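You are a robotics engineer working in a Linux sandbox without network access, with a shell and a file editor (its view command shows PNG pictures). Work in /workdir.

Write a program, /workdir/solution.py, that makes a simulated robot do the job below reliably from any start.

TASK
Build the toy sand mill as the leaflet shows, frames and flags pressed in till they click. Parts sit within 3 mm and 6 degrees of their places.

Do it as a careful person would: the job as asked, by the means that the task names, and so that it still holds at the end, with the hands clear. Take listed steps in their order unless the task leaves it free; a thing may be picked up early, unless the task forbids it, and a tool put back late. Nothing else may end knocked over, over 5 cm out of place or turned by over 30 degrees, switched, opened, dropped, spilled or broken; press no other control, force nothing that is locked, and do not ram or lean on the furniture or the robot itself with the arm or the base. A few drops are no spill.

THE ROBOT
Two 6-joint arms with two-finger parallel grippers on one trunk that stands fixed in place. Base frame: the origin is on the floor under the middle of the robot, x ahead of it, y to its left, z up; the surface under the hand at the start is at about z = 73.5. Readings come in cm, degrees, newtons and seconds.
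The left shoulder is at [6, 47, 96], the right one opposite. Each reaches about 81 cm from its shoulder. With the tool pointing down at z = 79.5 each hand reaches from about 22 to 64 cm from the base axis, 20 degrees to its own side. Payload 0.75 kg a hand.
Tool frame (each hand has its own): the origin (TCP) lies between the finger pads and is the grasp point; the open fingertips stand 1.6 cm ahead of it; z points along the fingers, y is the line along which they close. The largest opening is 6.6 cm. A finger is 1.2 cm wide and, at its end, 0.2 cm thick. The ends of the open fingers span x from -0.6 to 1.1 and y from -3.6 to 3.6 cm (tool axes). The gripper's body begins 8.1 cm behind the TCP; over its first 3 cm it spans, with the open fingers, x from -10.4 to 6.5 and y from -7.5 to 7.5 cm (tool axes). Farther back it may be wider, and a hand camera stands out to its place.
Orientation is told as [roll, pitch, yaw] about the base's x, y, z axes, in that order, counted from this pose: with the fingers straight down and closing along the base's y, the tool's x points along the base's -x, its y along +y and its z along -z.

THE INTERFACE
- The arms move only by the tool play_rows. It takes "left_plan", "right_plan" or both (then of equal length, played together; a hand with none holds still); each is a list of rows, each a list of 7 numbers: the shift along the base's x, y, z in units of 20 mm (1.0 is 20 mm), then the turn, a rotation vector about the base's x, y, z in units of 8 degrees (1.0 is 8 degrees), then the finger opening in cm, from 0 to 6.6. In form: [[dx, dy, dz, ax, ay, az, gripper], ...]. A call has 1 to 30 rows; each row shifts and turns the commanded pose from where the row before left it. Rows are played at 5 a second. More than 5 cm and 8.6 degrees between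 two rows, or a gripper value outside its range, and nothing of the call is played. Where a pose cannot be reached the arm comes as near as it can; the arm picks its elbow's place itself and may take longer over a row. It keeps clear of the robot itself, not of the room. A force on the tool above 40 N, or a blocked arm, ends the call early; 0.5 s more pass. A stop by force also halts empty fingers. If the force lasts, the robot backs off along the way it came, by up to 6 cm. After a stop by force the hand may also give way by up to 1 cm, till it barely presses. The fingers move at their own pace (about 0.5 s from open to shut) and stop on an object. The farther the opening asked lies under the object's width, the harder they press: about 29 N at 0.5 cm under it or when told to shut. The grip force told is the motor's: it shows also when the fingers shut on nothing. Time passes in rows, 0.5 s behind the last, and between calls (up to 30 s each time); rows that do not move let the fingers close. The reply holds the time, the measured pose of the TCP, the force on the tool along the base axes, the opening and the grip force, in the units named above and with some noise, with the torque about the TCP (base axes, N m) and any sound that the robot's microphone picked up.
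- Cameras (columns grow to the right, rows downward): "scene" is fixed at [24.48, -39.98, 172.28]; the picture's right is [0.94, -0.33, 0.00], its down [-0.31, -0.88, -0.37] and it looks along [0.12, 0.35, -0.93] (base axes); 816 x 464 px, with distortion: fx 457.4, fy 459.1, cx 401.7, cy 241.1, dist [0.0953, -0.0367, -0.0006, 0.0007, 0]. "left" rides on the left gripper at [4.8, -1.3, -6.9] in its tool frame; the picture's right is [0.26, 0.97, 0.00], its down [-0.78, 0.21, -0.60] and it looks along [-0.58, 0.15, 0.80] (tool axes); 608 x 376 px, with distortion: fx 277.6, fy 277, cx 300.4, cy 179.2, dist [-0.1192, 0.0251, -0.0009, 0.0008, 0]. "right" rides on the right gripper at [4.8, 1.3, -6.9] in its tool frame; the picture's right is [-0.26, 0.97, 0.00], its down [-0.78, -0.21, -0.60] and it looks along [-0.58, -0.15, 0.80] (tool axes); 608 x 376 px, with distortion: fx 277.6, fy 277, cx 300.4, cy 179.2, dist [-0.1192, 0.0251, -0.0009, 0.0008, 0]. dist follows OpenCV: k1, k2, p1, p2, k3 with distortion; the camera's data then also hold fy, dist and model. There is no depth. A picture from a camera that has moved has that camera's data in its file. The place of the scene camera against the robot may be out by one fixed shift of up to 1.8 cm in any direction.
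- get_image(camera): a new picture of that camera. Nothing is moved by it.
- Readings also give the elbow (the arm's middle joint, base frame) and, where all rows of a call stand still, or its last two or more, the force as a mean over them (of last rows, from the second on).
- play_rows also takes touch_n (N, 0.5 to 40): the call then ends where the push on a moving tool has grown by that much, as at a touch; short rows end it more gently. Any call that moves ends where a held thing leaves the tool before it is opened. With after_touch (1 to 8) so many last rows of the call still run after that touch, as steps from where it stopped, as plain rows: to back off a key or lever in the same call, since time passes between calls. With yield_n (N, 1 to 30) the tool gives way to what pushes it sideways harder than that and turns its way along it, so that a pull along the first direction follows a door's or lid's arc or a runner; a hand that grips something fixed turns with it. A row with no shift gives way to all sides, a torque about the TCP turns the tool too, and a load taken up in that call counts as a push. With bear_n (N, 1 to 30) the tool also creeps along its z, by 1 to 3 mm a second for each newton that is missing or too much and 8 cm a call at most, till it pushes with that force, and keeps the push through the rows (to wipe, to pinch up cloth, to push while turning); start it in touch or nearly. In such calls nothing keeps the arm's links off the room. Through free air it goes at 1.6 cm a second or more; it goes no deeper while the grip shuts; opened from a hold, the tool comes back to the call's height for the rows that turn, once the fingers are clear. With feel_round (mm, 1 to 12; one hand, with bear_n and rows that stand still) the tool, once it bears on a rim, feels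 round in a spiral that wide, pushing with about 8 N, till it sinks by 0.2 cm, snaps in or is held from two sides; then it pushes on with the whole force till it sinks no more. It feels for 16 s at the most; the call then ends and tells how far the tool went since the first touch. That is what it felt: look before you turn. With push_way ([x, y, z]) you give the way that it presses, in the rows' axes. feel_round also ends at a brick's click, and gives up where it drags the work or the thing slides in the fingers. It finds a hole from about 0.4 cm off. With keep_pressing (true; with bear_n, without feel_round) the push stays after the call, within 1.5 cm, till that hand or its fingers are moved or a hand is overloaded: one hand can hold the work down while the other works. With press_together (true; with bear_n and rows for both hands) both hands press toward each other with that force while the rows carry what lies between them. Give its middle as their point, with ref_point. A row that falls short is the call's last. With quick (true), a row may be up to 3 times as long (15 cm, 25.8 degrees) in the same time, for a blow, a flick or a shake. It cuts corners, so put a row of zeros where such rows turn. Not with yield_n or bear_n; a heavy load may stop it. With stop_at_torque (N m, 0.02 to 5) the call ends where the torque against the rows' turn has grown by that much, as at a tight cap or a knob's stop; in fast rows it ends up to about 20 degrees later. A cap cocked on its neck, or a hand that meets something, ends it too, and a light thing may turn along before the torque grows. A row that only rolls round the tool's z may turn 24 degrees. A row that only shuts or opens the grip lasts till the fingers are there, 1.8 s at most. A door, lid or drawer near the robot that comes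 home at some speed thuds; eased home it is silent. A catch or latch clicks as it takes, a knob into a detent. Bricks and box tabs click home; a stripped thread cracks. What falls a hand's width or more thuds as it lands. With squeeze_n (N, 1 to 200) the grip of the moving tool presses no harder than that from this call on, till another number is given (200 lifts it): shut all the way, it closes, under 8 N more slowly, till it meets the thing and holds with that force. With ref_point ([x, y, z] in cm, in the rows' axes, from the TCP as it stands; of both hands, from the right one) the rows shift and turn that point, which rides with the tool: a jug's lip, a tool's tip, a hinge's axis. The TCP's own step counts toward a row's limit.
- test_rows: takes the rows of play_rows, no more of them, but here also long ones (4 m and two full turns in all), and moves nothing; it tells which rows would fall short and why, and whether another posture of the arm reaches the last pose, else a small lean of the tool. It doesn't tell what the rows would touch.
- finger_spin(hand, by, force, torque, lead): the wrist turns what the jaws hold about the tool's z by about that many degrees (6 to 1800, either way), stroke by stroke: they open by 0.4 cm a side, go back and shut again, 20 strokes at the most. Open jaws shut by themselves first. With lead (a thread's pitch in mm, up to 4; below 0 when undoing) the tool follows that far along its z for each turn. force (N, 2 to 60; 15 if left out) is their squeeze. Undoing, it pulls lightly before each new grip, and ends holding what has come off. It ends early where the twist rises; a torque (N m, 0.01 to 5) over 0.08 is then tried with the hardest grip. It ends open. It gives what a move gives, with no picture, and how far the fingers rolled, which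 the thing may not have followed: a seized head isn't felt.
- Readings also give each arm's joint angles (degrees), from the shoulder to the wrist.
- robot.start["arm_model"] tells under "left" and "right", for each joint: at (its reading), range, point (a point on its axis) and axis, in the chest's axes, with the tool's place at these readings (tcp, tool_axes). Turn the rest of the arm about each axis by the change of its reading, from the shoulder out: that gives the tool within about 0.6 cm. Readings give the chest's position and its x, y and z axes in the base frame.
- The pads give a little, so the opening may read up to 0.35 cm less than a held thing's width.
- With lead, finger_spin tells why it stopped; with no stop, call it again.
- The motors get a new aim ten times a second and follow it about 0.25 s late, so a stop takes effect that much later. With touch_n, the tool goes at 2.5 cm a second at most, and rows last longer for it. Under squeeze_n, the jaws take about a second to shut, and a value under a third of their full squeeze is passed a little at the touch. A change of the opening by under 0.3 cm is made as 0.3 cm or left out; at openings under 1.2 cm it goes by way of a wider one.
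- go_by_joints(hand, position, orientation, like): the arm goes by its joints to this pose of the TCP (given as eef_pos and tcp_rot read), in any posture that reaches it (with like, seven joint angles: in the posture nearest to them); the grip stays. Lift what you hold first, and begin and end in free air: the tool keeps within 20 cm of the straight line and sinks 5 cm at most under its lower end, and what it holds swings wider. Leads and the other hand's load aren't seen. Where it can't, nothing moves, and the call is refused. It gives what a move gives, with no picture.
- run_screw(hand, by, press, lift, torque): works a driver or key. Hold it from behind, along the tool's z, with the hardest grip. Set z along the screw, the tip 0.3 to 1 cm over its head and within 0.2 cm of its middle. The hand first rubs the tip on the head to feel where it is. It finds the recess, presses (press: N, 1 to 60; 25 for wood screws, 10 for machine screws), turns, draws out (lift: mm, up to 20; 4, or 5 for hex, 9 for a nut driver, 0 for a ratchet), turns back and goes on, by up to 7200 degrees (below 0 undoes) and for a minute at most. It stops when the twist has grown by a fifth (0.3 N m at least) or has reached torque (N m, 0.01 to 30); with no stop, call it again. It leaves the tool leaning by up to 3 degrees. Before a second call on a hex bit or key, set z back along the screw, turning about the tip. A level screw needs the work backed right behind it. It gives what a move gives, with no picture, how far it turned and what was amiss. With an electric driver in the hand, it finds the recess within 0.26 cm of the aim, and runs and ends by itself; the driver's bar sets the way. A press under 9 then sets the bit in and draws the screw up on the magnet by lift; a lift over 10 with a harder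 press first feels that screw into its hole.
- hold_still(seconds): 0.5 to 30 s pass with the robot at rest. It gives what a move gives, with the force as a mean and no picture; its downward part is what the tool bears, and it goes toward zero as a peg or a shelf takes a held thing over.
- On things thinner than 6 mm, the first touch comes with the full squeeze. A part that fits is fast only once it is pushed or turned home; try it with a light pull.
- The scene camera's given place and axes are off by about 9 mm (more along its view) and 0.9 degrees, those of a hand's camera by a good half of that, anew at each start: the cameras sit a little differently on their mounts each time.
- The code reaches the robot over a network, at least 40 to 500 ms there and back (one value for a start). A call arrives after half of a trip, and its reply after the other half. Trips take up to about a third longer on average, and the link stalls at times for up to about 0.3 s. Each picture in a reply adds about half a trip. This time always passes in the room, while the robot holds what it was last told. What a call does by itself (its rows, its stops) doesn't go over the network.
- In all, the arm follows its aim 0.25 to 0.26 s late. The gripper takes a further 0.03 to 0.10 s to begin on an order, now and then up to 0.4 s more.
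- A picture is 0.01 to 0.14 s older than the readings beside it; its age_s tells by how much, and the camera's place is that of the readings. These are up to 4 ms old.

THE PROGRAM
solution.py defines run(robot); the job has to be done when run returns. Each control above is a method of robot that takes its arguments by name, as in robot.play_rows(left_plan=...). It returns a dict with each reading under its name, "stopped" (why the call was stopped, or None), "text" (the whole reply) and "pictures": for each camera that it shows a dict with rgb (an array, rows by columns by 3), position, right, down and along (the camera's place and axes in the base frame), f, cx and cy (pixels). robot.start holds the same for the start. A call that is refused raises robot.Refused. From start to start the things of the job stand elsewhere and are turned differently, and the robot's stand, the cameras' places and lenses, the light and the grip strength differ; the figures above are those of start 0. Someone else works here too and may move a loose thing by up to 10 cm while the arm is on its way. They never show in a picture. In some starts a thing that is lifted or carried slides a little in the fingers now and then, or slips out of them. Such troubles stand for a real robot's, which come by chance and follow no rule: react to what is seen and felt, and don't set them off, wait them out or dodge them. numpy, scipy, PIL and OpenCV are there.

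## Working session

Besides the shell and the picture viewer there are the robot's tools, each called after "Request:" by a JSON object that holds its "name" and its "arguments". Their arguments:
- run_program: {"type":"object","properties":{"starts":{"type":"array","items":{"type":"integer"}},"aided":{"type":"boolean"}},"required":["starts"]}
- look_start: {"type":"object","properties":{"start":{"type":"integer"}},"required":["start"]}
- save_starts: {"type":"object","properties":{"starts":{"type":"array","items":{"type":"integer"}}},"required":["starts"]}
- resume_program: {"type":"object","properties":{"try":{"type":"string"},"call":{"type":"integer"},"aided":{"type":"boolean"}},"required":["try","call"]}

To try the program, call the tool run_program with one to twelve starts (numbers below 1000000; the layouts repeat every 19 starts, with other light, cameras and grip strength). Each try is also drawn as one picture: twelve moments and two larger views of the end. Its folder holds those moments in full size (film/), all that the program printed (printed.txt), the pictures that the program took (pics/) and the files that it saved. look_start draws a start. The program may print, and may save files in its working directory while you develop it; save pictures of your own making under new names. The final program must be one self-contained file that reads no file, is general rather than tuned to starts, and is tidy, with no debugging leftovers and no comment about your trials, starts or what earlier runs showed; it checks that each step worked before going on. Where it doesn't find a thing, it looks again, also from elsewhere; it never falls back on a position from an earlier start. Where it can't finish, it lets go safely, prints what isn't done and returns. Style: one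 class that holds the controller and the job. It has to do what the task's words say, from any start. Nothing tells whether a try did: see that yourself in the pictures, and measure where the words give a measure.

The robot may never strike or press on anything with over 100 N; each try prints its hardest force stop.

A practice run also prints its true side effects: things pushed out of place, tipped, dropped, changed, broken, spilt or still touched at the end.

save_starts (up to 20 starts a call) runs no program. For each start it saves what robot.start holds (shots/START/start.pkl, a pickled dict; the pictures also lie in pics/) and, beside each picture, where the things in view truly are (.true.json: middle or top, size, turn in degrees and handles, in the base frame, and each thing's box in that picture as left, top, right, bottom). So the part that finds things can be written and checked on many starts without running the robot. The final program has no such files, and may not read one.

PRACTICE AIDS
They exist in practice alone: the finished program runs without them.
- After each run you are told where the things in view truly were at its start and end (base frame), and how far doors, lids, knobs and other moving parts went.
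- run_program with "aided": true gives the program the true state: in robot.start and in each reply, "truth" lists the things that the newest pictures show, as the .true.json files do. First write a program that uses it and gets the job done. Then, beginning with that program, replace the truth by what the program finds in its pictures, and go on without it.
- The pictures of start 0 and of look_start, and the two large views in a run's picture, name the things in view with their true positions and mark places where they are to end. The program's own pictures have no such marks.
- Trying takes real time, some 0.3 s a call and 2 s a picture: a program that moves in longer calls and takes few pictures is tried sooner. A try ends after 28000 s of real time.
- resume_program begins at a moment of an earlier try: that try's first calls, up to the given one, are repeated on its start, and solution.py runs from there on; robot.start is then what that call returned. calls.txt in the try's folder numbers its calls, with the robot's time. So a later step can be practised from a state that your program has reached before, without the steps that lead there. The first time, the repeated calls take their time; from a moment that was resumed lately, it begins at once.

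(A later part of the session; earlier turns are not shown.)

```bash
cd /workdir && cat src/g_robot.py
```

```text
# --------------------------------------------------------------------------------- controller

ROW = np.array([2.0, 2, 2, 8, 8, 8])                        # One unit of each number of a row.
SPRING = np.array([200.0, 246, 170, 90, 90, 60])            # Each joint's stiffness in N m per radian.
SIGHT = {hand: unit(np.array([-0.45, -0.12 * side, 0.885])) for hand, side in SIDE.items()}   # Between the fingers.

# Where the left hand looks to see its half of the table, and how it is turned: x, y, yaw, tilt.
SURVEY = (43, 22, 0, -5), (47, -2, -60, 8), (42, 20, -100, -5), (38, 38, -10, -10), (55, 27, 0, 0), (42, 30, 70, 0)
MIDDLE = -4.0       # The y of the line between the two halves.
SLACK, LEAST_SLACK = 1.2, 0.7       # How much wider than a part the fingers open.
HANDS_APART = 4.5   # The room that the two hands leave between them.
HOVER = 0.08        # How high over its seat a part is centred.
PLAY = 0.12         # How far a part can be shifted on what it sits on.
TRIES = 9           # How often a part is taken up at most.


class MillBuilder:
    """Drives the two arms and builds the mill with them."""

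    def __init__(self, robot):
        self.robot, self.mishaps = robot, (RuntimeError, robot.Refused)
        self.arms = {hand: self.new_arm(hand) for hand in SIDE}
        self.things, self.basin, self.boards = [], None, []
        self.snaps = self.pops = 0      # How often a part was heard to snap in, and to pop out again.
        self.bad_poses = []     # Where the hands were when something went wrong with the part in work.
        self.take_in(robot.start)

    # ------------------------------------------------------------------------------ readings

    @staticmethod
    def told_tool(reply, hand):
        rotation = Rotation.from_euler("xyz", reply[hand + "_tcp_rot"], degrees=True).as_matrix()
        return pose(reply[hand + "_eef_pos"], rotation @ DOWN)

    @staticmethod
    def told_camera(picture):
        axes = np.array([picture["right"], picture["down"], picture["along"]]).T
        return pose(picture["position"], Rotation.from_matrix(axes).as_matrix())

    def new_arm(self, hand):
        """An arm's state.  `bias` is what its true joint angles have more than the readings."""
        tool, picture = self.told_tool(self.robot.start, hand), self.robot.start["pictures"][hand]
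        mount = inv(tool) @ self.told_camera(picture)
        return SimpleNamespace(
            hand=hand, command=tool, opening=WIDEST, bias=np.zeros(6),
            told_mount=mount, mount=mount, white=white_of(picture["rgb"]))

    def set_joints(self, arm, told):
        arm.q = inverse(arm.hand, told) + arm.bias
        arm.pose = forward(arm.hand, arm.q)

    def take_in(self, reply):
        self.reply = reply
        heard = " ".join(line for line in reply["text"].split("\n") if line.startswith("heard"))
        self.snaps += heard.count("snap") + heard.count("click")
        self.pops += heard.count("pop")
        for hand, arm in self.arms.items():
            self.set_joints(arm, self.told_tool(reply, hand))
            arm.width = reply[hand + "_width"]

    def look(self, arm, picture=None):
        """A view from this arm's camera."""
        picture = picture or self.robot.get_image(camera=arm.hand)["pictures"][arm.hand]
        self.set_joints(arm, self.told_camera(picture) @ inv(arm.told_mount))
        view = make_view(picture, arm.white, arm.pose @ arm.mount)
        view.arm, view.readings = arm, arm.q - arm.bias
        add_hands(view, arm.hand, {hand: each.pose for hand, each in self.arms.items()},
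                  {hand: each.width for hand, each in self.arms.items()})
        return view

    # -------------------------------------------------------------------------------- motion

    @staticmethod
    def command_for(arm, q, way=0.0):
        """The pose to ask for so that the joints, which move the given way, end at these angles."""
        return forward(arm.hand, np.clip(q - arm.bias - lag(q - arm.bias, way), *JOINT_RANGE))

    def play(self, arm, commands):
        """Plays a list of commanded poses, one a row."""
        rows = []
        for command in commands:
            step = offset(arm.command, command)
            count = int(max(norm(step[:3]) / 4.9, norm(step[3:]) / 8.5)) + 1
            rows += [[*(step / count / ROW).tolist(), float(arm.opening)]] * count
            arm.command = command
        for first in range(0, len(rows), 30):
            self.take_in(self.robot.play_rows(**{arm.hand + "_plan": rows[first:first + 30]}))
            why = self.reply["stopped"] or "out of reach" in self.reply["text"] and "out of reach"
            if why:
                self.reset_command(arm)
                raise RuntimeError(f"the {arm.hand} arm stopped short: {why}")

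    def reset_command(self, arm):
        """Commands an arm to stay where it is, so that its command is known again."""
        arm.command = self.command_for(arm, arm.q)
        angles = Rotation.from_matrix(arm.command[:3, :3] @ DOWN).as_euler("xyz", degrees=True)
        with suppress(self.robot.Refused):
            self.take_in(self.robot.go_by_joints(hand=arm.hand, position=arm.command[:3, 3].tolist(),
                                                 orientation=angles.tolist(), like=self.reply[arm.hand + "_joint angles"]))

    def glide(self, arm, stops, step, rest=0):
        """Moves the joints through these stops, `step` cm a row, and lets them rest for some rows."""
        path = joint_path(arm.hand, [arm.q, *stops], step)
        commands = [self.command_for(arm, b, b - a) for a, b in zip([arm.q] * 2 + path, path)]
        self.play(arm, commands + commands[-1:] * rest)

    def set_fingers(self, arm, opening):
        arm.opening = min(opening, WIDEST)
        self.play(arm, [arm.command] * 2)

    # ---------------------------------------------------------------------- finding things

    def fit_mount(self, arm, picture):
        """Finds where the camera truly sits on the hand, from the outlines of the fingers."""
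        view = self.look(arm, picture)
        view.pose, view.unsure, view.screens = arm.mount, 0 * view.unsure, []
        fingers = SimpleNamespace(mesh=finger_mesh(arm.width, (3.4, 0)), colour="black", core=None)
        loosen(view, 0.5, 0.4)
        fit([view], [thing(fingers, pose())], (30, 20, 12, 7, 5, 3, 2, 2))
        arm.mount = view.pose

    @staticmethod
    def aimed(arm, point, yaw, tilt, distance):
        """The tool pose from which the camera sees a point between the fingers."""
        return pose(point, attitude(yaw, tilt)) @ pose(-arm.mount[:3, 3] - distance * SIGHT[arm.hand])

    def survey_poses(self, arm):
        side = SIDE[arm.hand]
        return [self.aimed(arm, (x, MIDDLE - side * (y - MIDDLE), TABLE), -side * yaw, tilt, 39) for x, y, yaw, tilt in SURVEY]

    def calibrate(self, views):
        """Finds the errors of the joints' readings, from the boards and the basin, which lie still and level."""
        (near, right), (far, left) = TABLE_TOP
        regions = {"basin": TABLE_TOP, "frame board": ((near, MIDDLE), (far, left)), "wheel board": ((near, right), (far, MIDDLE))}
        finds = [(view, search([view], KINDS[name], [], region)) for view in views for name, region in regions.items()]
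        finds = [(view, find) for view, find in finds if find and find.merit > 0.3]
        if {find.kind.name for _, find in finds} != set(regions):
            raise RuntimeError("the basin and the two boards were not all found")
        sightings = [(view, list(regions).index(find.kind.name), inv(view.pose) @ find.pose,
                      np.linalg.cholesky(np.linalg.inv(4 * find.spread + np.diag([0.02] * 3 + [0.09] * 3))).T)
                     for view, find in finds]

        def unpack(numbers):
            return (dict(zip(SIDE, numbers[:12].reshape(2, 6))),
                    [pose((x, y, TABLE), turn(yaw * Z)) for x, y, yaw in numbers[12:].reshape(3, 3)])

        def errors(numbers):
            biases, places = unpack(numbers)
            result = [numbers[:12] / 2.5]
            for view, index, relative, weight in sightings:
                seen = forward(view.arm.hand, view.readings + biases[view.arm.hand]) @ view.arm.mount @ relative
                result.append(weight @ offset(nearest_twin(KINDS["basin"], seen, places[index]), places[index]))
            return np.concatenate(result)

        best = [max((find for _, find in finds if find.kind.name == name), key=lambda find: find.merit) for name in regions]
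        numbers = np.r_[np.zeros(12), np.ravel([(*find.pose[:2, 3], heading(find.pose[:, 0])) for find in best])]
        for loss in ("soft_l1", "cauchy"):
            numbers = least_squares(errors, numbers, loss=loss, f_scale=2.0, max_nfev=25).x
        biases, places = unpack(numbers)
        for hand, arm in self.arms.items():
            arm.bias = biases[hand]
        for view in views:
            view.pose = forward(view.arm.hand, view.readings + view.arm.bias) @ view.arm.mount
        self.things = [thing(KINDS[name], place) for name, place in zip(regions, places)]
        self.basin, *self.boards = self.things
        self.take_in(self.reply)

    def survey(self):
        """Looks the table over with both hands and finds every part."""
        views = []
        for hand, arm in self.arms.items():
            self.fit_mount(arm, self.robot.start["pictures"][hand])
            views.append(self.look(arm, self.robot.start["pictures"][hand]))
            self.reset_command(arm)
        for hand, arm in self.arms.items():
            self.park(self.arms[OTHER[hand]])
            for tool in self.survey_poses(arm):
                self.travel(arm, tool)
                views.append(self.look(arm))
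        self.calibrate(views)
        self.read_label(views)
        for name, _, _ in LEAFLET:
            for _ in range(1 + KINDS[name].clicks):
                part = search(views[2:], KINDS[name], self.things)
                if convincing(part):
                    self.things.append(part)

    def read_label(self, views):
        """Turns the basin's axes so that its label, which is not blue, is at -y."""
        strip = np.linspace((-2.5, -4.2, 0.4), (2.5, -4.2, 0.4), 12)
        yellow = np.zeros(2)
        for view in views:
            pixels = pixels_of(view, apply(self.basin.pose, [strip, strip * (1, -1, 1)]))
            colours = sample(view.image, pixels)
            yellow += (in_picture(view, pixels) & (colours[..., 0] - colours[..., 2] > 0.12)).sum(1)
        if yellow[1] > yellow[0]:
            self.basin.pose = self.basin.pose @ self.basin.kind.twins[1]

    def others(self, part):
        return [each for each in self.things if each is not part]

    def group(self, base):
        """A base and all that is set into it."""
        return [each for each in self.things if base is each or base is each.base]

    def vantage(self, arm, point, yaw, distance):
        """A free pose from which the hand sees a point from above, turned about as asked, or None."""
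        tree, options = self.obstacles(), []
        for more, tilt, farther in product(range(-180, 180, 15), (-10, 0, 12, 25), (0, 2, 4, 9, 15)):
            tool = self.aimed(arm, point, yaw + more, tilt, distance + farther)
            q = posture(arm.hand, tool)
            if q is not None and tool[2, 3] > TABLE + 12.5:
                options.append((strain(q) + abs(more) / 40 + abs(tilt) / 15 + farther / 4, q, tool))
        options.sort(key=lambda option: option[0])
        return next((tool for _, q, tool in options if self.room(arm_balls(arm.hand, q, WIDEST), tree) > 2), None)

    def find(self, its_kind, near=None, known=None):
        """Looks for a part that is none of the known things: around a point first, then all over the table."""
        arms = [arm for arm in self.arms.values() if not self.load_of(arm)]
        stops = [(arm, tool) for arm in arms for tool in self.survey_poses(arm)]
        if near is not None:
            arms.sort(key=lambda arm: norm(near - SHOULDER[arm.hand]))
            point = np.r_[near[:2], TABLE + 1]
            stops[:0] = [(arm, self.vantage(arm, point, heading(point - SHOULDER[arm.hand]) + more, 34))
                         for arm in arms for more in (0, 70, -70)]
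        views, tree = [], self.obstacles()
        for arm, tool in stops:
            if tool is None or self.room(arm_balls(arm.hand, inverse(arm.hand, tool), WIDEST), tree) < 1:
                continue
            arm.opening = WIDEST
            self.travel(arm, tool)
            views.append(self.look(arm))
            part = search(views[-3:], its_kind, known or self.things) if len(views) > 1 else None
            if convincing(part):
                return part
        raise RuntimeError(f"no {its_kind.name} was found")

    def find_again(self, part):
        """Looks for a part, or for the basin with all that is in it, that is not where it was."""
        known = [each for each in self.others(part) if each.base is not part]
        found = self.find(part.kind, middle_of(part), known)
        part.pose, part.base, part.lost = nearest_twin(part.kind, found.pose, place_of(part)), None, False

    @staticmethod
    def lose(part, why):
        attach(part, None)
        part.lost = True
        raise RuntimeError(f"the {part.kind.name} {why}")

    # ------------------------------------------------------------------------ keeping clear

    def load_of(self, arm):
        return next((part for part in self.things if part.base is arm), None)

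    def floor(self, points, inset=-0.15):
        """Height of the table or of a board under each point."""
        return TABLE + BOARD * np.any([off_board(board, points) < -inset for board in self.boards], 0)

    def middle(self):
        return np.mean([board.pose[:3, 3] for board in self.boards], 0)

    def near_edge(self):
        """The x from which on there is surely table under a part."""
        return self.middle()[0] - BOARD_HALF[0] + 1.5

    def obstacles(self, without=None, extra=()):
        """Points of all that stands on the table and on the boards, ready to be asked for the nearest."""
        standing = [each for each in self.others(without) if not (each.base and each.base.hand)]
        points = np.vstack([0 * Z] + [apply(place_of(each), each.kind.cloud) for each in (*standing, *extra)])
        return cKDTree(points[np.abs(points[:, 2] - self.floor(points) + 0.4) > 0.65], balanced_tree=False)

    def room(self, balls, tree):
        """The room that a hand has beyond what it needs.  The fingertips may touch the floor."""
        centres, radius, need = balls[:, :3], balls[:, 3], balls[:, 4]
        beside = tree.query(centres, eps=0.1, distance_upper_bound=7.5)[0]
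        if self.boards:
            beside = np.minimum(beside, off_the_clutter(centres - self.middle()))
        return (np.minimum(beside, centres[:, 2] - self.floor(centres) + 0.6) - radius - need).min()

    def route(self, arm, tool):
< truncated lines 281-511 >
....plan(part, goal)
            planned, middle, yaw = part.pose, middle_of(part), heading(tool[:, 1]) - 90
            yaw += np.copysign(30, wrap(heading(middle - SHOULDER[arm.hand]) - yaw))
            vantage, arm.opening = self.vantage(arm, middle, yaw, 19), WIDEST
            self.travel(arm, raised(arm.hand, tool, 10) if vantage is None else vantage)
            view = self.look(arm)
            self.spot(part, view)
            in_reach = posture(arm.hand, self.grasp(part, hold, tool)) is not None
            if in_reach and (misfit(part.kind, part.pose, planned) < (2, 20)).all():
                arm.hold = hold
                return arm, tool, site, view
        return self.lose(part, "looks different each time")

    @staticmethod
    def grasp(part, hold, planned):
        """The tool pose for a grip that is most like the planned one.

        The fingers are set side by side if they nearly are, but on a thin pole they stay as planned.
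        """
        tool = nearest_twin(part.kind, part.pose, planned @ inv(hold.tool)) @ hold.tool
        tips, closing, slope = tool @ pose(FINGERTIP * Z), tool[:3, 1], planned[2, 1] * (hold.width < 1)
        if abs(closing[2] - slope) < 0.35:
            tips = moved(tips, vector=swing(closing, unit(closing * (1, 1, 0)) * np.sqrt(1 - slope ** 2) + slope * Z))
        return tips @ pose(-FINGERTIP * Z)

    def opening_for(self, arm, q, part):
        """How far the fingers open around a part at these joint angles: less where there is little room."""
        wide, narrow = np.clip(arm.hold.width + np.array([SLACK, LEAST_SLACK]), (2.2, 0), WIDEST)
        rooms = [self.room(arm_balls(arm.hand, q, width), self.obstacles(part)) for width in (wide, narrow)]
        return wide if rooms[0] > min(0.1, rooms[1] - 0.1) else narrow

    def pick(self, part, goal):
        """Takes a part up.  Returns the arm and the site that the grip was chosen for."""
        in_mill = part.base is self.basin
        attach(part, None)
        arm, tool, site, view = self.come_near(part, goal)
        hold, tip = arm.hold, FINGERTIP * Z
        arm.opening = min(hold.width + 3, WIDEST)
        self.travel(arm, raised(arm.hand, self.grasp(part, hold, tool) @ pose(-2.2 * Z), 2.6))
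        refine(part, [view, self.look(arm)], self.others(part))
        if part.last_score < 0.28:
            self.lose(part, "is no longer where it was")
        tool = self.grasp(part, hold, tool)
        if inverse(arm.hand, tool) is None:
            raise RuntimeError(f"the {part.kind.name} is too far off for this grip")
        arm.opening = self.opening_for(arm, inverse(arm.hand, tool), part)
        self.settle(arm, raised(arm.hand, tool, 3.4 if part.kind.name.endswith("frame") else 2.2), tip, 0.25)
        for height in (1.3, 0.6, 0, 0):
            error = self.nudge(arm, moved(tool, height * Z), tip)
            if error[2] < -0.7:
                self.lift(arm, 2.5 * Z)
                self.lose(part, "is in the way of the fingers")
            if not height and norm(error[:3]) < 0.13:
                break
        self.set_fingers(arm, arm.hold.width + 0.3)
        arm.opening = 0.0
        self.play(arm, [self.command_for(arm, arm.q)] * 3)
        if not self.holding(arm):
            self.lose(part, "was not caught by the fingers")
        attach(part, arm)
        self.square_up(arm)
        if not in_mill:
            part.origin = place_of(part)
        axis = place_of(part)[:3, 2]
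        up = axis if axis[2] > 0.98 and part.kind.axis is not X else Z
        self.lift(arm, (part.kind.entry + (0.3 if in_mill else 1.5)) * up)
        if not self.holding(arm):
            self.lose(part, "slipped out of the fingers")
        fit_held(part, self.look(arm))
        return arm, site

    def square_up(self, arm):
        part = self.load_of(arm)
        if part and arm.hold.width == PENNANT:
            part.pose = squared(part.pose, Y)

    @staticmethod
    def holding(arm):
        return arm.opening == 0 and abs(arm.width - arm.hold.width) < 0.42 and arm.width > 0.02

    # ------------------------------------------------------------------------------- placing

    def post_helper(self, worker, part, tools):
        """Takes the other hand to where it sees the work from the side.  Returns it, or None if there is no such pose."""
        helper, tree, options = self.arms[OTHER[worker.hand]], self.obstacles(), []
        joints = [worker.q] + [inverse(worker.hand, tool) for tool in tools]
        busy = np.vstack([arm_balls(worker.hand, q, worker.width) for q in joints if q is not None])
        place = tools[0] @ part.pose
        own = heading(place[:3, 3] - (tools[0] @ worker.mount)[:3, 3])
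        for yaw, tilt, distance in product(range(0, 360, 15), (20, 30, 40), (21, 25, 29, 34)):
            tool = self.aimed(helper, place[:3, 3], yaw, tilt, distance)
            q = posture(helper.hand, tool)
            if q is not None:
                cost = strain(q) + 2 * np.cos(np.radians(yaw - own)) ** 2 + distance / 5 - tilt / 20
                options.append((cost + norm(q - helper.q) / 150, q, tool))
        helper.opening = WIDEST
        for _, q, tool in sorted(options, key=lambda option: option[0]):
            balls = arm_balls(helper.hand, q, WIDEST)
            if gap_between(balls, busy) > HANDS_APART and self.room(balls, tree) > 2 and self.route(helper, tool)[1]:
                with suppress(RuntimeError):
                    self.travel(helper, tool)
                return helper
        return None

    def sight(self, arm, helper, part, base):
        """Fits a part, and the base with all that is in it, to a view from each hand."""
        views = [self.look(each) for each in (helper, arm) if each]
        fit_site(views, base, [each for each in self.group(base) if each is not part], part)
        if part.base is arm and part.score < 0.45:
            fit_held(part, views[-1])
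        self.square_up(arm)
        if base is self.basin and max(base.score, views[-1].score) < 0.3:
            self.lose(base, "is not where it was")

    def place(self, arm, part, site):
        """Sets the held part into a site, presses it home, lets go and looks whether it sits."""
        its_kind, base, way = part.kind, site.base, self.way_in(part, site, arm.hand)
        grip_now = SimpleNamespace(tool=inv(part.pose), width=arm.hold.width, cost=0.0)
        found = self.holds(part, self.site_pose(site), {arm.hand: way[:-1]}, LEAST_SLACK, [grip_now], -0.7)
        if not found:
            raise RuntimeError(f"the {its_kind.name} sits in the fingers so that it cannot be put in")
        wanted = found[arm.hand, id(grip_now)].tool @ part.pose

        def tool_at(shift):
            return moved(nearest_twin(its_kind, self.site_pose(site), wanted), shift) @ inv(part.pose)

        click = its_kind.clicks and base is self.basin
        if norm(offset(place_of(part), wanted)[:2]) < 1.2:
            way = way[[-1, -1]]
        self.travel(arm, tool_at(way[0]))
        helper = base and self.post_helper(arm, part, [tool_at(0 * Z), tool_at(way[1])])
        for aside in 0.13 * np.array([0 * Z, 0 * Z, 0 * Z, X, -X, Y, -Y]):
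            for shift in way[1:]:
                if base:
                    self.sight(arm, helper, part, base)
                self.settle(arm, tool_at(shift + aside), foot_of(part), 0.3, 3 if norm(shift[:2]) > 1 else 1)
            if self.lower(arm, part, tool_at(aside)) and (not click or self.press(arm, part, tool_at(aside))) or not base:
                break
            self.lift(arm, (tool_at(way[-1])[2, 3] - arm.pose[2, 3]) * Z)
            self.nudge(arm, tool_at(way[1]), 0 * Z)
        else:
            raise RuntimeError(f"the {its_kind.name} does not go in")
        if base is self.basin and not click:
            inward = ((base.pose @ site.pose)[:3, 3] - self.site_pose(site)[:3, 3]) * (1, 1, 0)
            self.settle(arm, tool_at(min(norm(inward), PLAY) * unit(inward) + HOVER * Z), foot_of(part), 0.06, 5)
        attach(part, base)
        self.set_fingers(arm, self.opening_for(arm, arm.q, part))
        self.draw_back(arm)
        if click:
            part.pose = nearest_twin(its_kind, site.pose, part.pose)
        if base:
            self.sight(arm, helper, part, base)

    def lower(self, arm, part, home):
        """Lowers the held part till the tool is all but home.  Says whether nothing was in the way."""
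        top = part.kind.entry + 0.3
        self.settle(arm, moved(home, top * Z), foot_of(part), 0.075, 6)
        return all(self.nudge(arm, moved(home, level * Z), foot_of(part))[2] > -0.38
                   for level in np.linspace(top, HOVER, int(top / 0.5) + 2)[1:])

    def press(self, arm, part, home):
        """Presses the held part down, harder and harder, till it clicks and all under it is fast.  Says whether it clicked.

        Where the mill gives way to one side under the push, the push leans back to the other.
        """
        snaps, point, side = self.snaps, apply(arm.pose, foot_of(part)), 0 * Z
        q = inverse(arm.hand, moved(arm.pose, min(apply(home, foot_of(part))[2] - point[2], 0) * Z))
        self.push(arm, q, point, -4 * Z)
        start = apply(arm.pose, foot_of(part))
        for force in range(7, 20, 2):
            if self.snaps == snaps or self.missing_clicks() >= 0:
                self.push(arm, q, point, side - force * Z)
                side = np.clip(side - 15 * (apply(arm.pose, foot_of(part)) - start), -3, 3) * (1, 1, 0)
        self.push(arm, arm.q, point, 0 * Z)
        return self.snaps > snaps

    def missing_clicks(self):
        """How many of the frames and flags in the mill are not fast, by what was heard."""
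        return sum(each.kind.clicks and each.seat is not None for each in self.things) - self.snaps + self.pops

    def draw_back(self, arm):
        """Takes the open fingers off the work, the way that has the most room."""
        tree = self.obstacles()

        def room_along(way):
            joints = [inverse(arm.hand, moved(arm.pose, way * distance)) for distance in (1, 2, 3, 4.5)]
            return sum(-9 if q is None else min(self.room(arm_balls(arm.hand, q, arm.width), tree), 0.5) for q in joints)

        self.lift(arm, 4.5 * max((-arm.pose[:3, 2], Z, unit(Z - arm.pose[:3, 2])), key=room_along))

    # ------------------------------------------------------------------------------- the job

    def free_hands(self):
        """After a mishap: a part that is still held goes back where it came from, and shut fingers open."""
        for arm in self.arms.values():
            part = self.load_of(arm)
            if part and self.holding(arm):
                with suppress(RuntimeError):
                    self.place(arm, part, self.site(part.origin))
            if part and self.holding(arm):
                tool = part.origin @ inv(part.pose)
                self.travel(arm, raised(arm.hand, tool, part.kind.entry + 1.5))
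                self.lift(arm, offset(arm.pose, tool)[:3] + 0.4 * Z)
            if arm.opening == 0:
                if part:
                    attach(part, None)
                    part.lost = True
                self.set_fingers(arm, max(arm.width, arm.hold.width) + SLACK)
                self.draw_back(arm)

    def bring(self, part, goal):
        """Gets a part into a site, by way of stopovers if it has to, and anew after a mishap."""
        self.bad_poses = []
        for count in range(TRIES):
            try:
                self.free_hands()
                for each in (self.basin, part):
                    if each.lost:
                        self.find_again(each)
                arm, site = self.pick(part, goal)
                self.place(arm, part, site)
                if site is goal and self.sits(part, goal, 0.24 + 0.04 * count):
                    return
            except self.mishaps as mishap:
                self.bad_poses += [arm.pose for arm in self.arms.values()]
                self.report(mishap)
        raise RuntimeError(f"the {part.kind.name} did not get to its place")

    def sits(self, part, site, limit):
        """Whether a part that was let go in the mill is seen in its place.  A wheel has more play, along its axle."""
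        if site.base is not self.basin or part.kind.clicks:
            return True
        shift, rotation = misfit(part.kind, part.pose, site.pose)
        return shift < limit + 0.1 * (part.kind.axis is X) and rotation < 5

    @staticmethod
    def report(text):
        print(text)

    def set_basin(self):
        """Step 1: stands the basin on a free spot between the boards, where both hands reach it."""
        tree, rim = self.obstacles(self.basin), thinned(self.basin.kind.cloud, 1.0)
        nearest = max(35, self.near_edge())

        def merit(place):
            points, (x, y) = apply(place, rim), place[:2, 3]
            room = min(tree.query(points)[0].min(), *(off_board(board, points).min() for board in self.boards))
            return 3 * min(room, 1.3) + min(room, 2.5) - 0.2 * abs(y - MIDDLE) - 0.3 * x

        places = [pose((nearest + x, MIDDLE + y, TABLE), turn(-45 * Z)) for x in range(8) for y in np.arange(-12, 12, 0.5)]
        self.bring(self.basin, self.site(max(places, key=merit)))

    def steps(self):
        """The leaflet's further steps, as a kind, a place in the basin and what it sits on."""
        away = np.sign(self.basin.pose[:3, 0] @ (self.basin.pose[:3, 3] - SHOULDER["left"]))
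        for name, height, support in LEAFLET:
            first = SPAN * (1 if name == "flag" else away)
            for x in (first, -first) if KINDS[name].clicks else (0,):
                yield KINDS[name], pose((x, 0, height)), support

    def do_step(self, its_kind, seat, support):
        if not any(each.kind is its_kind and each.seat is None for each in self.things):
            self.things.append(self.find(its_kind))
        part = next(each for each in self.things if each.kind is its_kind and each.seat is None)
        supports = [each for each in self.things if each.kind.name == support and each.seat is not None]
        self.bring(part, self.site(seat, self.basin, supports))
        part.seat, part.pose = seat, nearest_twin(its_kind, part.pose, seat)

    def build(self):
        """Does the job and ends with the hands clear.  If a step fails for good, it says what is left."""
        left = ["basin"] + [name for name, _, _ in LEAFLET for _ in range(1 + KINDS[name].clicks)]
        try:
            self.survey()
            self.set_basin()
            left.pop(0)
            for step in self.steps():
                self.do_step(*step)
                left.pop(0)
        except self.mishaps as why:
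            print(f"Stopped: {why}.  Not in place: {', '.join(left)}.")
        with suppress(*self.mishaps):
            self.free_hands()
        for arm in self.arms.values():
            with suppress(*self.mishaps):
                self.park(arm)


def run(robot):
    MillBuilder(robot).build()
```

Request:
{"name": "run_program", "arguments": {"starts": [10,18,19,34,35,39,40,41,44,31,28,80], "aided": true}}

```text
start 10: the simulator could not run this start; take another

start 18: the simulator could not run this start; take another

start 19: the simulator could not run this start; take another

start 34: the simulator could not run this start; take another

start 35: the simulator could not run this start; take another

start 39: the simulator could not run this start; take another

start 40: the simulator could not run this start; take another

start 41: the simulator could not run this start; take another

start 44: the simulator could not run this start; take another

start 31: the simulator could not run this start; take another

start 28: the simulator could not run this start; take another

start 80: the simulator could not run this start; take another
```

```bash
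cd /workdir && ls runs | tail -14; df -h /workdir /tmp | cat; du -sh runs; free -m; ls runs/022* 2>/dev/null | head
```

```text
021_start4
021_start5
022_start10
022_start18
022_start19
022_start28
022_start31
022_start34
022_start35
022_start39
022_start40
022_start41
022_start44
022_start80
Filesystem      Size  Used Avail Use% Mounted on
/dev/vda        252G  3.6G   78G   5% /
/dev/vda        252G  3.6G   78G   5% /
2.1G	runs
               total        used        free      shared  buff/cache   available
Mem:            3984         384        3585          13         241        3600
Swap:              0           0           0
runs/022_start10:
fits.pkl
log.txt
pics
printed.txt
rec.pkl
solution.py

runs/022_start18:
fits.pkl
```

```bash
cd /workdir && for d in runs/022_*; do echo "$d: $(wc -l < $d/log.txt) lines, $(ls $d/pics | wc -l) pics, last: $(stat -c %y $d/log.txt | cut -c12-19) $(tail -1 $d/log.txt | cut -c1-140)"; done; tail -5 runs/022_start10/printed.txt | cut -c1-300; dmesg 2>/dev/null | tail -5
```

```text
runs/022_start10: 19 lines, 30 pics, last: 06:29:28   search green deck ('m0.80 d0.76', array([31.65, 42.55, 74.71]), 7)
runs/022_start18: 21 lines, 30 pics, last: 06:56:26   search orange frame ('m0.77 d0.37', array([46.94, 28.3 , 78.39]), 0)
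runs/022_start19: 23 lines, 30 pics, last: 06:56:23   search white deck ('m0.63 d0.43', array([43.89, 29.53, 75.  ]), 2)
runs/022_start28: 15 lines, 30 pics, last: 06:29:17   search cup ('m0.62 d0.77', array([31.37,  8.05, 74.83]), 4)
runs/022_start31: 21 lines, 30 pics, last: 06:55:05   search orange frame ('m0.74 d0.36', array([46.95, 15.62, 78.36]), 0)
runs/022_start34: 18 lines, 30 pics, last: 06:56:26   search yellow wheel ('m0.69 d0.47', array([ 35.27, -22.65,  77.96]), 1)
runs/022_start35: 23 lines, 30 pics, last: 06:56:12   search white deck ('m0.61 d0.43', array([45.14, 32.65, 74.85]), 7)
runs/022_start39: 20 lines, 30 pics, last: 06:56:20   search orange frame ('m0.67 d0.40', array([58.65,  9.64, 78.37]), 0)
runs/022_start40: 14 lines, 30 pics, last: 06:29:06   travel [29 t42 cpu3] r [ 40.3 -24.6 101.2] yaw-70 tilt-0 roll0 q [ 33.  10.  86.   0.  84. 103.] err 0.2 0.5
runs/022_start41: 20 lines, 30 pics, last: 06:56:25   search orange frame ('m0.74 d0.45', array([53.19, 19.6 , 78.47]), 0)
runs/022_start44: 16 lines, 30 pics, last: 06:55:39   search red frame ('m0.45 d0.31', array([48.29, 20.34, 79.37]), 1)
runs/022_start80: 14 lines, 30 pics, last: 06:29:02   travel [28 t36 cpu3] r [ 40.5 -24.7 101.5] yaw-70 tilt-0 roll0 q [ 33.  10.  85.   0.  84. 103.] err 0.0 0.2
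```

```bash
cd /workdir && cat dev.py | head -80; cat src/f_search.py
```

```text
import glob,pickle,json,sys,time,os
for _f in sorted(glob.glob('/workdir/src/*.py')): exec(compile(open(_f).read(),_f,'exec'))
exec(open('/workdir/devtools.py').read())
# ------------------------------------------------------------------------------------ search
# Parts are looked for in a plan of the table: columns go along x, rows along y.

CELL, PLAN_LEVEL, PLAN_CORNER, PLAN_SIZE = 0.2, TABLE + 1.2, np.array([10.0, -70.0]), (360, 680)
TABLE_TOP = np.array([[18.0, -64.0], [69.0, 58.0]])     # Where a part can lie within the arms' reach.


def cells_of(view, points):
    """Where in the plan the camera sees these points."""
    rays = points - view.pose[:3, 3]
    flat = view.pose[:2, 3] + rays[:, :2] * (PLAN_LEVEL - view.pose[2, 3]) / np.minimum(rays[:, 2:], -1)
    return (flat - PLAN_CORNER) / CELL


def silhouette(view, shape, place, flatten, canvas):
    """Draws a mesh filled on the canvas; `flatten` takes its points there."""
    corners = np.round(16 * flatten(apply(place, shape.corners))).astype(np.int32)
    for face in np.flatnonzero(((apply(inv(place), view.pose[:3, 3]) - shape.anchors) * shape.normals).sum(1) > 0):
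        cv2.fillPoly(canvas, [corners[shape.cuts[face]:shape.cuts[face + 1]]], 1, shift=4)
    return canvas


def cover(view, parts):
    """The pixels that these parts take."""
    canvas = np.zeros_like(view.blocked)
    for part in parts:
        if apply(inv(view.pose), middle_of(part))[2] > 3:
            silhouette(view, part.kind.mesh, place_of(part, view), lambda points: pixels_of(view, points), canvas)
    return canvas


def evidence(view, colour, others, level, pure=False):
    """The pixels that show a colour to this level, and those in which nothing else is in the way."""
    in_the_way = [other for other in others if other.kind.colour not in ("wood", "blue")]
    hidden = np.maximum(view.blocked, cv2.dilate(cover(view, in_the_way), np.ones((5, 5))))
    if colour in ("wood", "blue"):
        hidden = np.max([hidden] + [colour_mask(view, plastic, True) for plastic in PLASTICS], 0)
    mask = soft(colour_mask(view, colour, pure) - level, 0.1)
    alike = cover(view, [other for other in others if other.kind.colour in ALIKE.get(colour, (colour,))])
    mask *= 1 - np.maximum(view.blocked, cv2.dilate(alike, np.ones((5, 5))))
    return mask, np.maximum(1 - hidden, mask)


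def overlap(view, part, others):
    """How well a part's silhouette agrees with its colour in a view, and the share of it that is in sight."""
    shape, level = cover(view, [part]), 0.5
    if part.kind.colour == "white" and shape.any():
        level = max(0.8 * float(np.percentile(colour_mask(view, "white")[shape > 0], 60)), level)
    mask, free = evidence(view, part.kind.colour, others, level)
    both, around = (shape * mask).sum(), (cv2.dilate(shape, np.ones((11, 11))) * mask).sum()
    inside = in_picture(view, pixels_of(view, apply(place_of(part, view), part.kind.cloud[::5])), 0).mean()
    return both / ((shape * free).sum() + around - both + 1), inside * (shape * free).sum() / (shape.sum() + 1)


def resting_poses(its_kind, step):
    """Ways in which a part may lie on the table at x = y = 0, each with the number of its rest."""
    for number, rest in enumerate(its_kind.rests):
        level = norm(rest) % 180 == 0
        yaws = range(0, 180 if level and its_kind.flips else 360, 360 if level and its_kind.axis is Z else step)
        for yaw in range(-24, 25, 6) if its_kind.colour == "wood" else yaws:
            rotation = turn(yaw * Z) @ turn(rest)
            yield number, pose((TABLE - (its_kind.mesh.corners @ rotation[2]).min()) * Z, rotation)


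def patches(view, its_kind, others, region):
    """Patches of a kind's colour, each as the plan of the colour, the plan of what is in sight, and its cell.

    White is common in the room, so it is tried at many levels, and only patches with a hole count.
    """
    grid = np.stack(np.meshgrid(*(np.arange(2, size, 5) for size in PLAN_SIZE)), -1) * CELL + PLAN_CORNER
    pixels = pixels_of(view, np.dstack([grid, np.full(grid.shape[:2], PLAN_LEVEL)]))
    pixels = cv2.resize(pixels.astype(np.float32), PLAN_SIZE)
    size = np.prod(np.sort(its_kind.mesh.high - its_kind.mesh.low)[1:]) / CELL ** 2
    white = its_kind.colour == "white"
    least, most = (0.4 * size, 1.8 * size) if white else (0.08 * size, 4 * size)
    for level in np.arange(0.6, 1.4, 0.13).tolist() if white else (0.5,):
        mask, free = (cv2.remap(image, pixels, None, cv2.INTER_LINEAR)
                      for image in evidence(view, its_kind.colour, others, level, True))
        _, labels, stats, middles = cv2.connectedComponentsWithStats((mask > 0.5).astype(np.uint8))
        areas = stats[:, cv2.CC_STAT_AREA]
        for label in np.flatnonzero((least < areas) & (areas < most)):
            spot = np.r_[middles[label] * CELL + PLAN_CORNER, PLAN_LEVEL]
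            if (spot[:2] < region[0]).any() or (spot[:2] > region[1]).any() or angle(view.pose[:3, 3] - spot, Z) > 50:
                continue
            if white:
                contours = cv2.findContours((labels == label).astype(np.uint8), cv2.RETR_LIST, cv2.CHAIN_APPROX_SIMPLE)[0]
                if not any(1 < cv2.contourArea(contour) * CELL ** 2 < 7 for contour in contours):
                    continue
            yield mask, free, middles[label].round()


def guesses(view, its_kind, others, region):
    """Poses at which a part of this kind would explain a patch of its colour."""
    shape, half = its_kind.mesh, 22
    cells = max(0.68 * norm(shape.high - shape.low) / CELL / half, 1)     # Of the plan, to one of the template.
    for mask, free, cell in patches(view, its_kind, others, region):
        spot = np.r_[cell * CELL + PLAN_CORNER, PLAN_LEVEL]
        window = np.c_[cells * np.eye(2), cell - 1.5 * half * cells]
        colour, sight = (cv2.warpAffine(image, window, (3 * half + 1,) * 2, flags=cv2.WARP_INVERSE_MAP | cv2.INTER_LINEAR)
                         for image in (mask, free))
        for rest, place in resting_poses(its_kind, 12):
            centre, ray = apply(place, shape.middle), view.pose[:3, 3] - spot
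            place = moved(place, spot + ray * (centre[2] + 0.7 - spot[2]) / ray[2] - centre)
            form = silhouette(view, shape, place, lambda points: 3 * ((cells_of(view, points) - cell) / cells + half) + 1,
                              np.zeros((6 * half + 3,) * 2, np.float32))
            form = cv2.resize(form, (2 * half + 1,) * 2, interpolation=cv2.INTER_AREA)
            both, seen, around = (cv2.matchTemplate(image, template, cv2.TM_CCORR) for image, template in (
                (colour, form), (sight, form), (colour, cv2.dilate(form, np.ones((7, 7))))))
            _, merit, _, where = cv2.minMaxLoc(both / (0.8 * seen + 0.2 * form.sum() + around - both))
            place = moved(place, np.r_[(np.array(where) - half / 2) * cells * CELL, 0])
            yield SimpleNamespace(merit=merit, pose=place, rest=rest, view=view)


def refine(part, views, others, reaches=(10, 6, 4, 3, 2)):
    """Fits a part that lies still to several views, as the last of them has it, and rates the fit."""
    views = [copy(view) for view in views]
    for view in views[:-1]:
        loosen(view, 0.12, 0.35)
    loosen(part, 1.0, 10)
    fit(views, [part], reaches, 2.5 if part.kind.grips else 5.0)
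    agreement, in_sight = np.array([overlap(view, part, others) for view in views]).T
    part.merit = part.score * (agreement @ in_sight) / max(in_sight.sum(), 0.8)
    part.last_score = views[-1].score
    if part.kind.name == "flag" and part.pose[2, 2] < 0.7:
        part.pose = squared(part.pose, Z)


def fit_held(part, view):
    """Finds how a part sits in the fingers.  It can slide, roll, and swing about the line along which they close."""
    pads, finds = pose(0.7 * FINGERTIP * Z), []
    for by in (0, -18, 18, -36, 36):
        find = thing(part.kind, pads @ pose(rotation=turn(by * Y)) @ inv(pads) @ part.pose, part.base)
        loosen(find, (0.4, 0.15, 0.4), 8)
        fit([view], [find], (24, 16, 10, 6, 4, 3, 2))
        find.merit = (0.3 + find.score) * overlap(view, find, [])[0] - abs(by) / 500
        finds.append(find)
        if find.score > 0.7 and find.merit > 0.6:
            break
    best = max(finds, key=lambda each: each.merit)
    part.pose, part.merit = best.pose, best.merit


def shift_to_fit(view, parts, point, reach):
    """The shift across a view, up to about `reach` cm at a point, that lays these parts best on their colours."""
    scale = apply(inv(view.pose), point)[2] / view.focal
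    return view.pose[:3, :2] @ (scale * best_shift(view, visible_edges(view, parts), 2 * (reach / abs(scale[0]) // 2)))


def fit_site(views, base, group, part):
    """Fits a base, its group and a part near it.  The last view is trusted; the pose of one before it is not."""
    point, free, finds = middle_of(part), (*views, *group, part), []
    for view in views[:-1]:
        view.pose = moved(view.pose, -shift_to_fit(view, group, point, 2.2))
    starts, shift = [each.pose for each in free], shift_to_fit(views[-1], group, point, 1.4)
    for by in (0 * Z, shift) if norm(shift) > 0.25 else (0 * Z,):
        for each, start in zip(free, starts):
            each.pose = moved(start, by * any(each is other for other in (*views[:-1], base)))
        for view in views[:-1]:
            loosen(view, 0.4, 0.7)
        for each in group:
            if each.seat is not None:
                loosen(each, (0.08, 0.08, 0.04), 0.7, nearest_twin(each.kind, each.seat, each.pose))
        loosen(base, (0.5, 0.5, 0.35), (0.6, 0.6, 4), pose((*base.pose[:2, 3], TABLE), turn(heading(base.pose[:, 0]) * Z)))
        loosen(part, 0.3, 5)
        fit(views, group + [part], (12, 7, 4, 3, 2, 1.5), 3.0)
        merit = sum(view.support * (1 + 0.7 * view.detail / max(view.score, 0.1)) for view in views)
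        finds.append((merit, [(each.pose, each.score) for each in free]))
    for each, result in zip(free, max(finds, key=lambda find: find[0])[1]):
        each.pose, each.score = result


def search(views, its_kind, others, region=TABLE_TOP):
    """The best find of a part of this kind in these views, or None."""
    tried, finds = [], []
    options = [guess for view in views for guess in guesses(view, its_kind, others, region)]
    options.sort(key=lambda guess: -guess.merit)
    for guess in options:
        if guess.merit < max(0.35, options[0].merit - 0.25):
            break
        rivals = [misfit(its_kind, guess.pose, other.pose) for other in tried if other.rest == guess.rest]
        if len(rivals) > 2 or any(shift < 1.5 and rotation < 20 for shift, rotation in rivals):
            continue
        tried.append(guess)
        part = thing(its_kind, guess.pose)
        refine(part, [guess.view], others, (24, 16) * (its_kind.colour in ("wood", "blue")) + (10, 6, 4, 3, 2))
        sights = sorted(((overlap(view, part, others)[1], k) for k, view in enumerate(views) if view is not guess.view))
        more = [views[k] for in_sight, k in sights[-3:] if in_sight > 0.5]
        if more:
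            refine(part, more + [guess.view], others)
        finds.append((part, more + [guess.view]))
    return best_spin(*max(finds, key=lambda find: likelihood(find[0])), others) if finds else None


def best_spin(find, views, others):
    """A find or, of a flag, a better one that is turned about its pole."""
    spins = range(30, 360, 30) if find.kind.name == "flag" and find.merit < 0.7 else ()
    spun = [thing(find.kind, find.pose @ pose(rotation=turn(by * Z))) for by in spins]
    for each in spun:
        refine(each, views, others)
    return max([find] + [each for each in spun if each.merit > 1.1 * find.merit], key=lambda each: each.merit)


def likelihood(find):
    """For choosing between finds: inner edges count, and so do lying low and standing upright."""
    bottom = apply(find.pose, find.kind.mesh.corners)[:, 2].min() - TABLE
    afloat = np.clip(max(bottom - 2.0, -0.4 - bottom), 0, 1.5)
    return find.merit * (1 + 0.7 * find.detail / max(find.score, 0.3)) * (1 + 0.1 * (find.pose[2, 2] > 0.9) - 0.2 * afloat)


def convincing(find):
    return find is not None and find.merit > 0.33 and find.detail > 0
```

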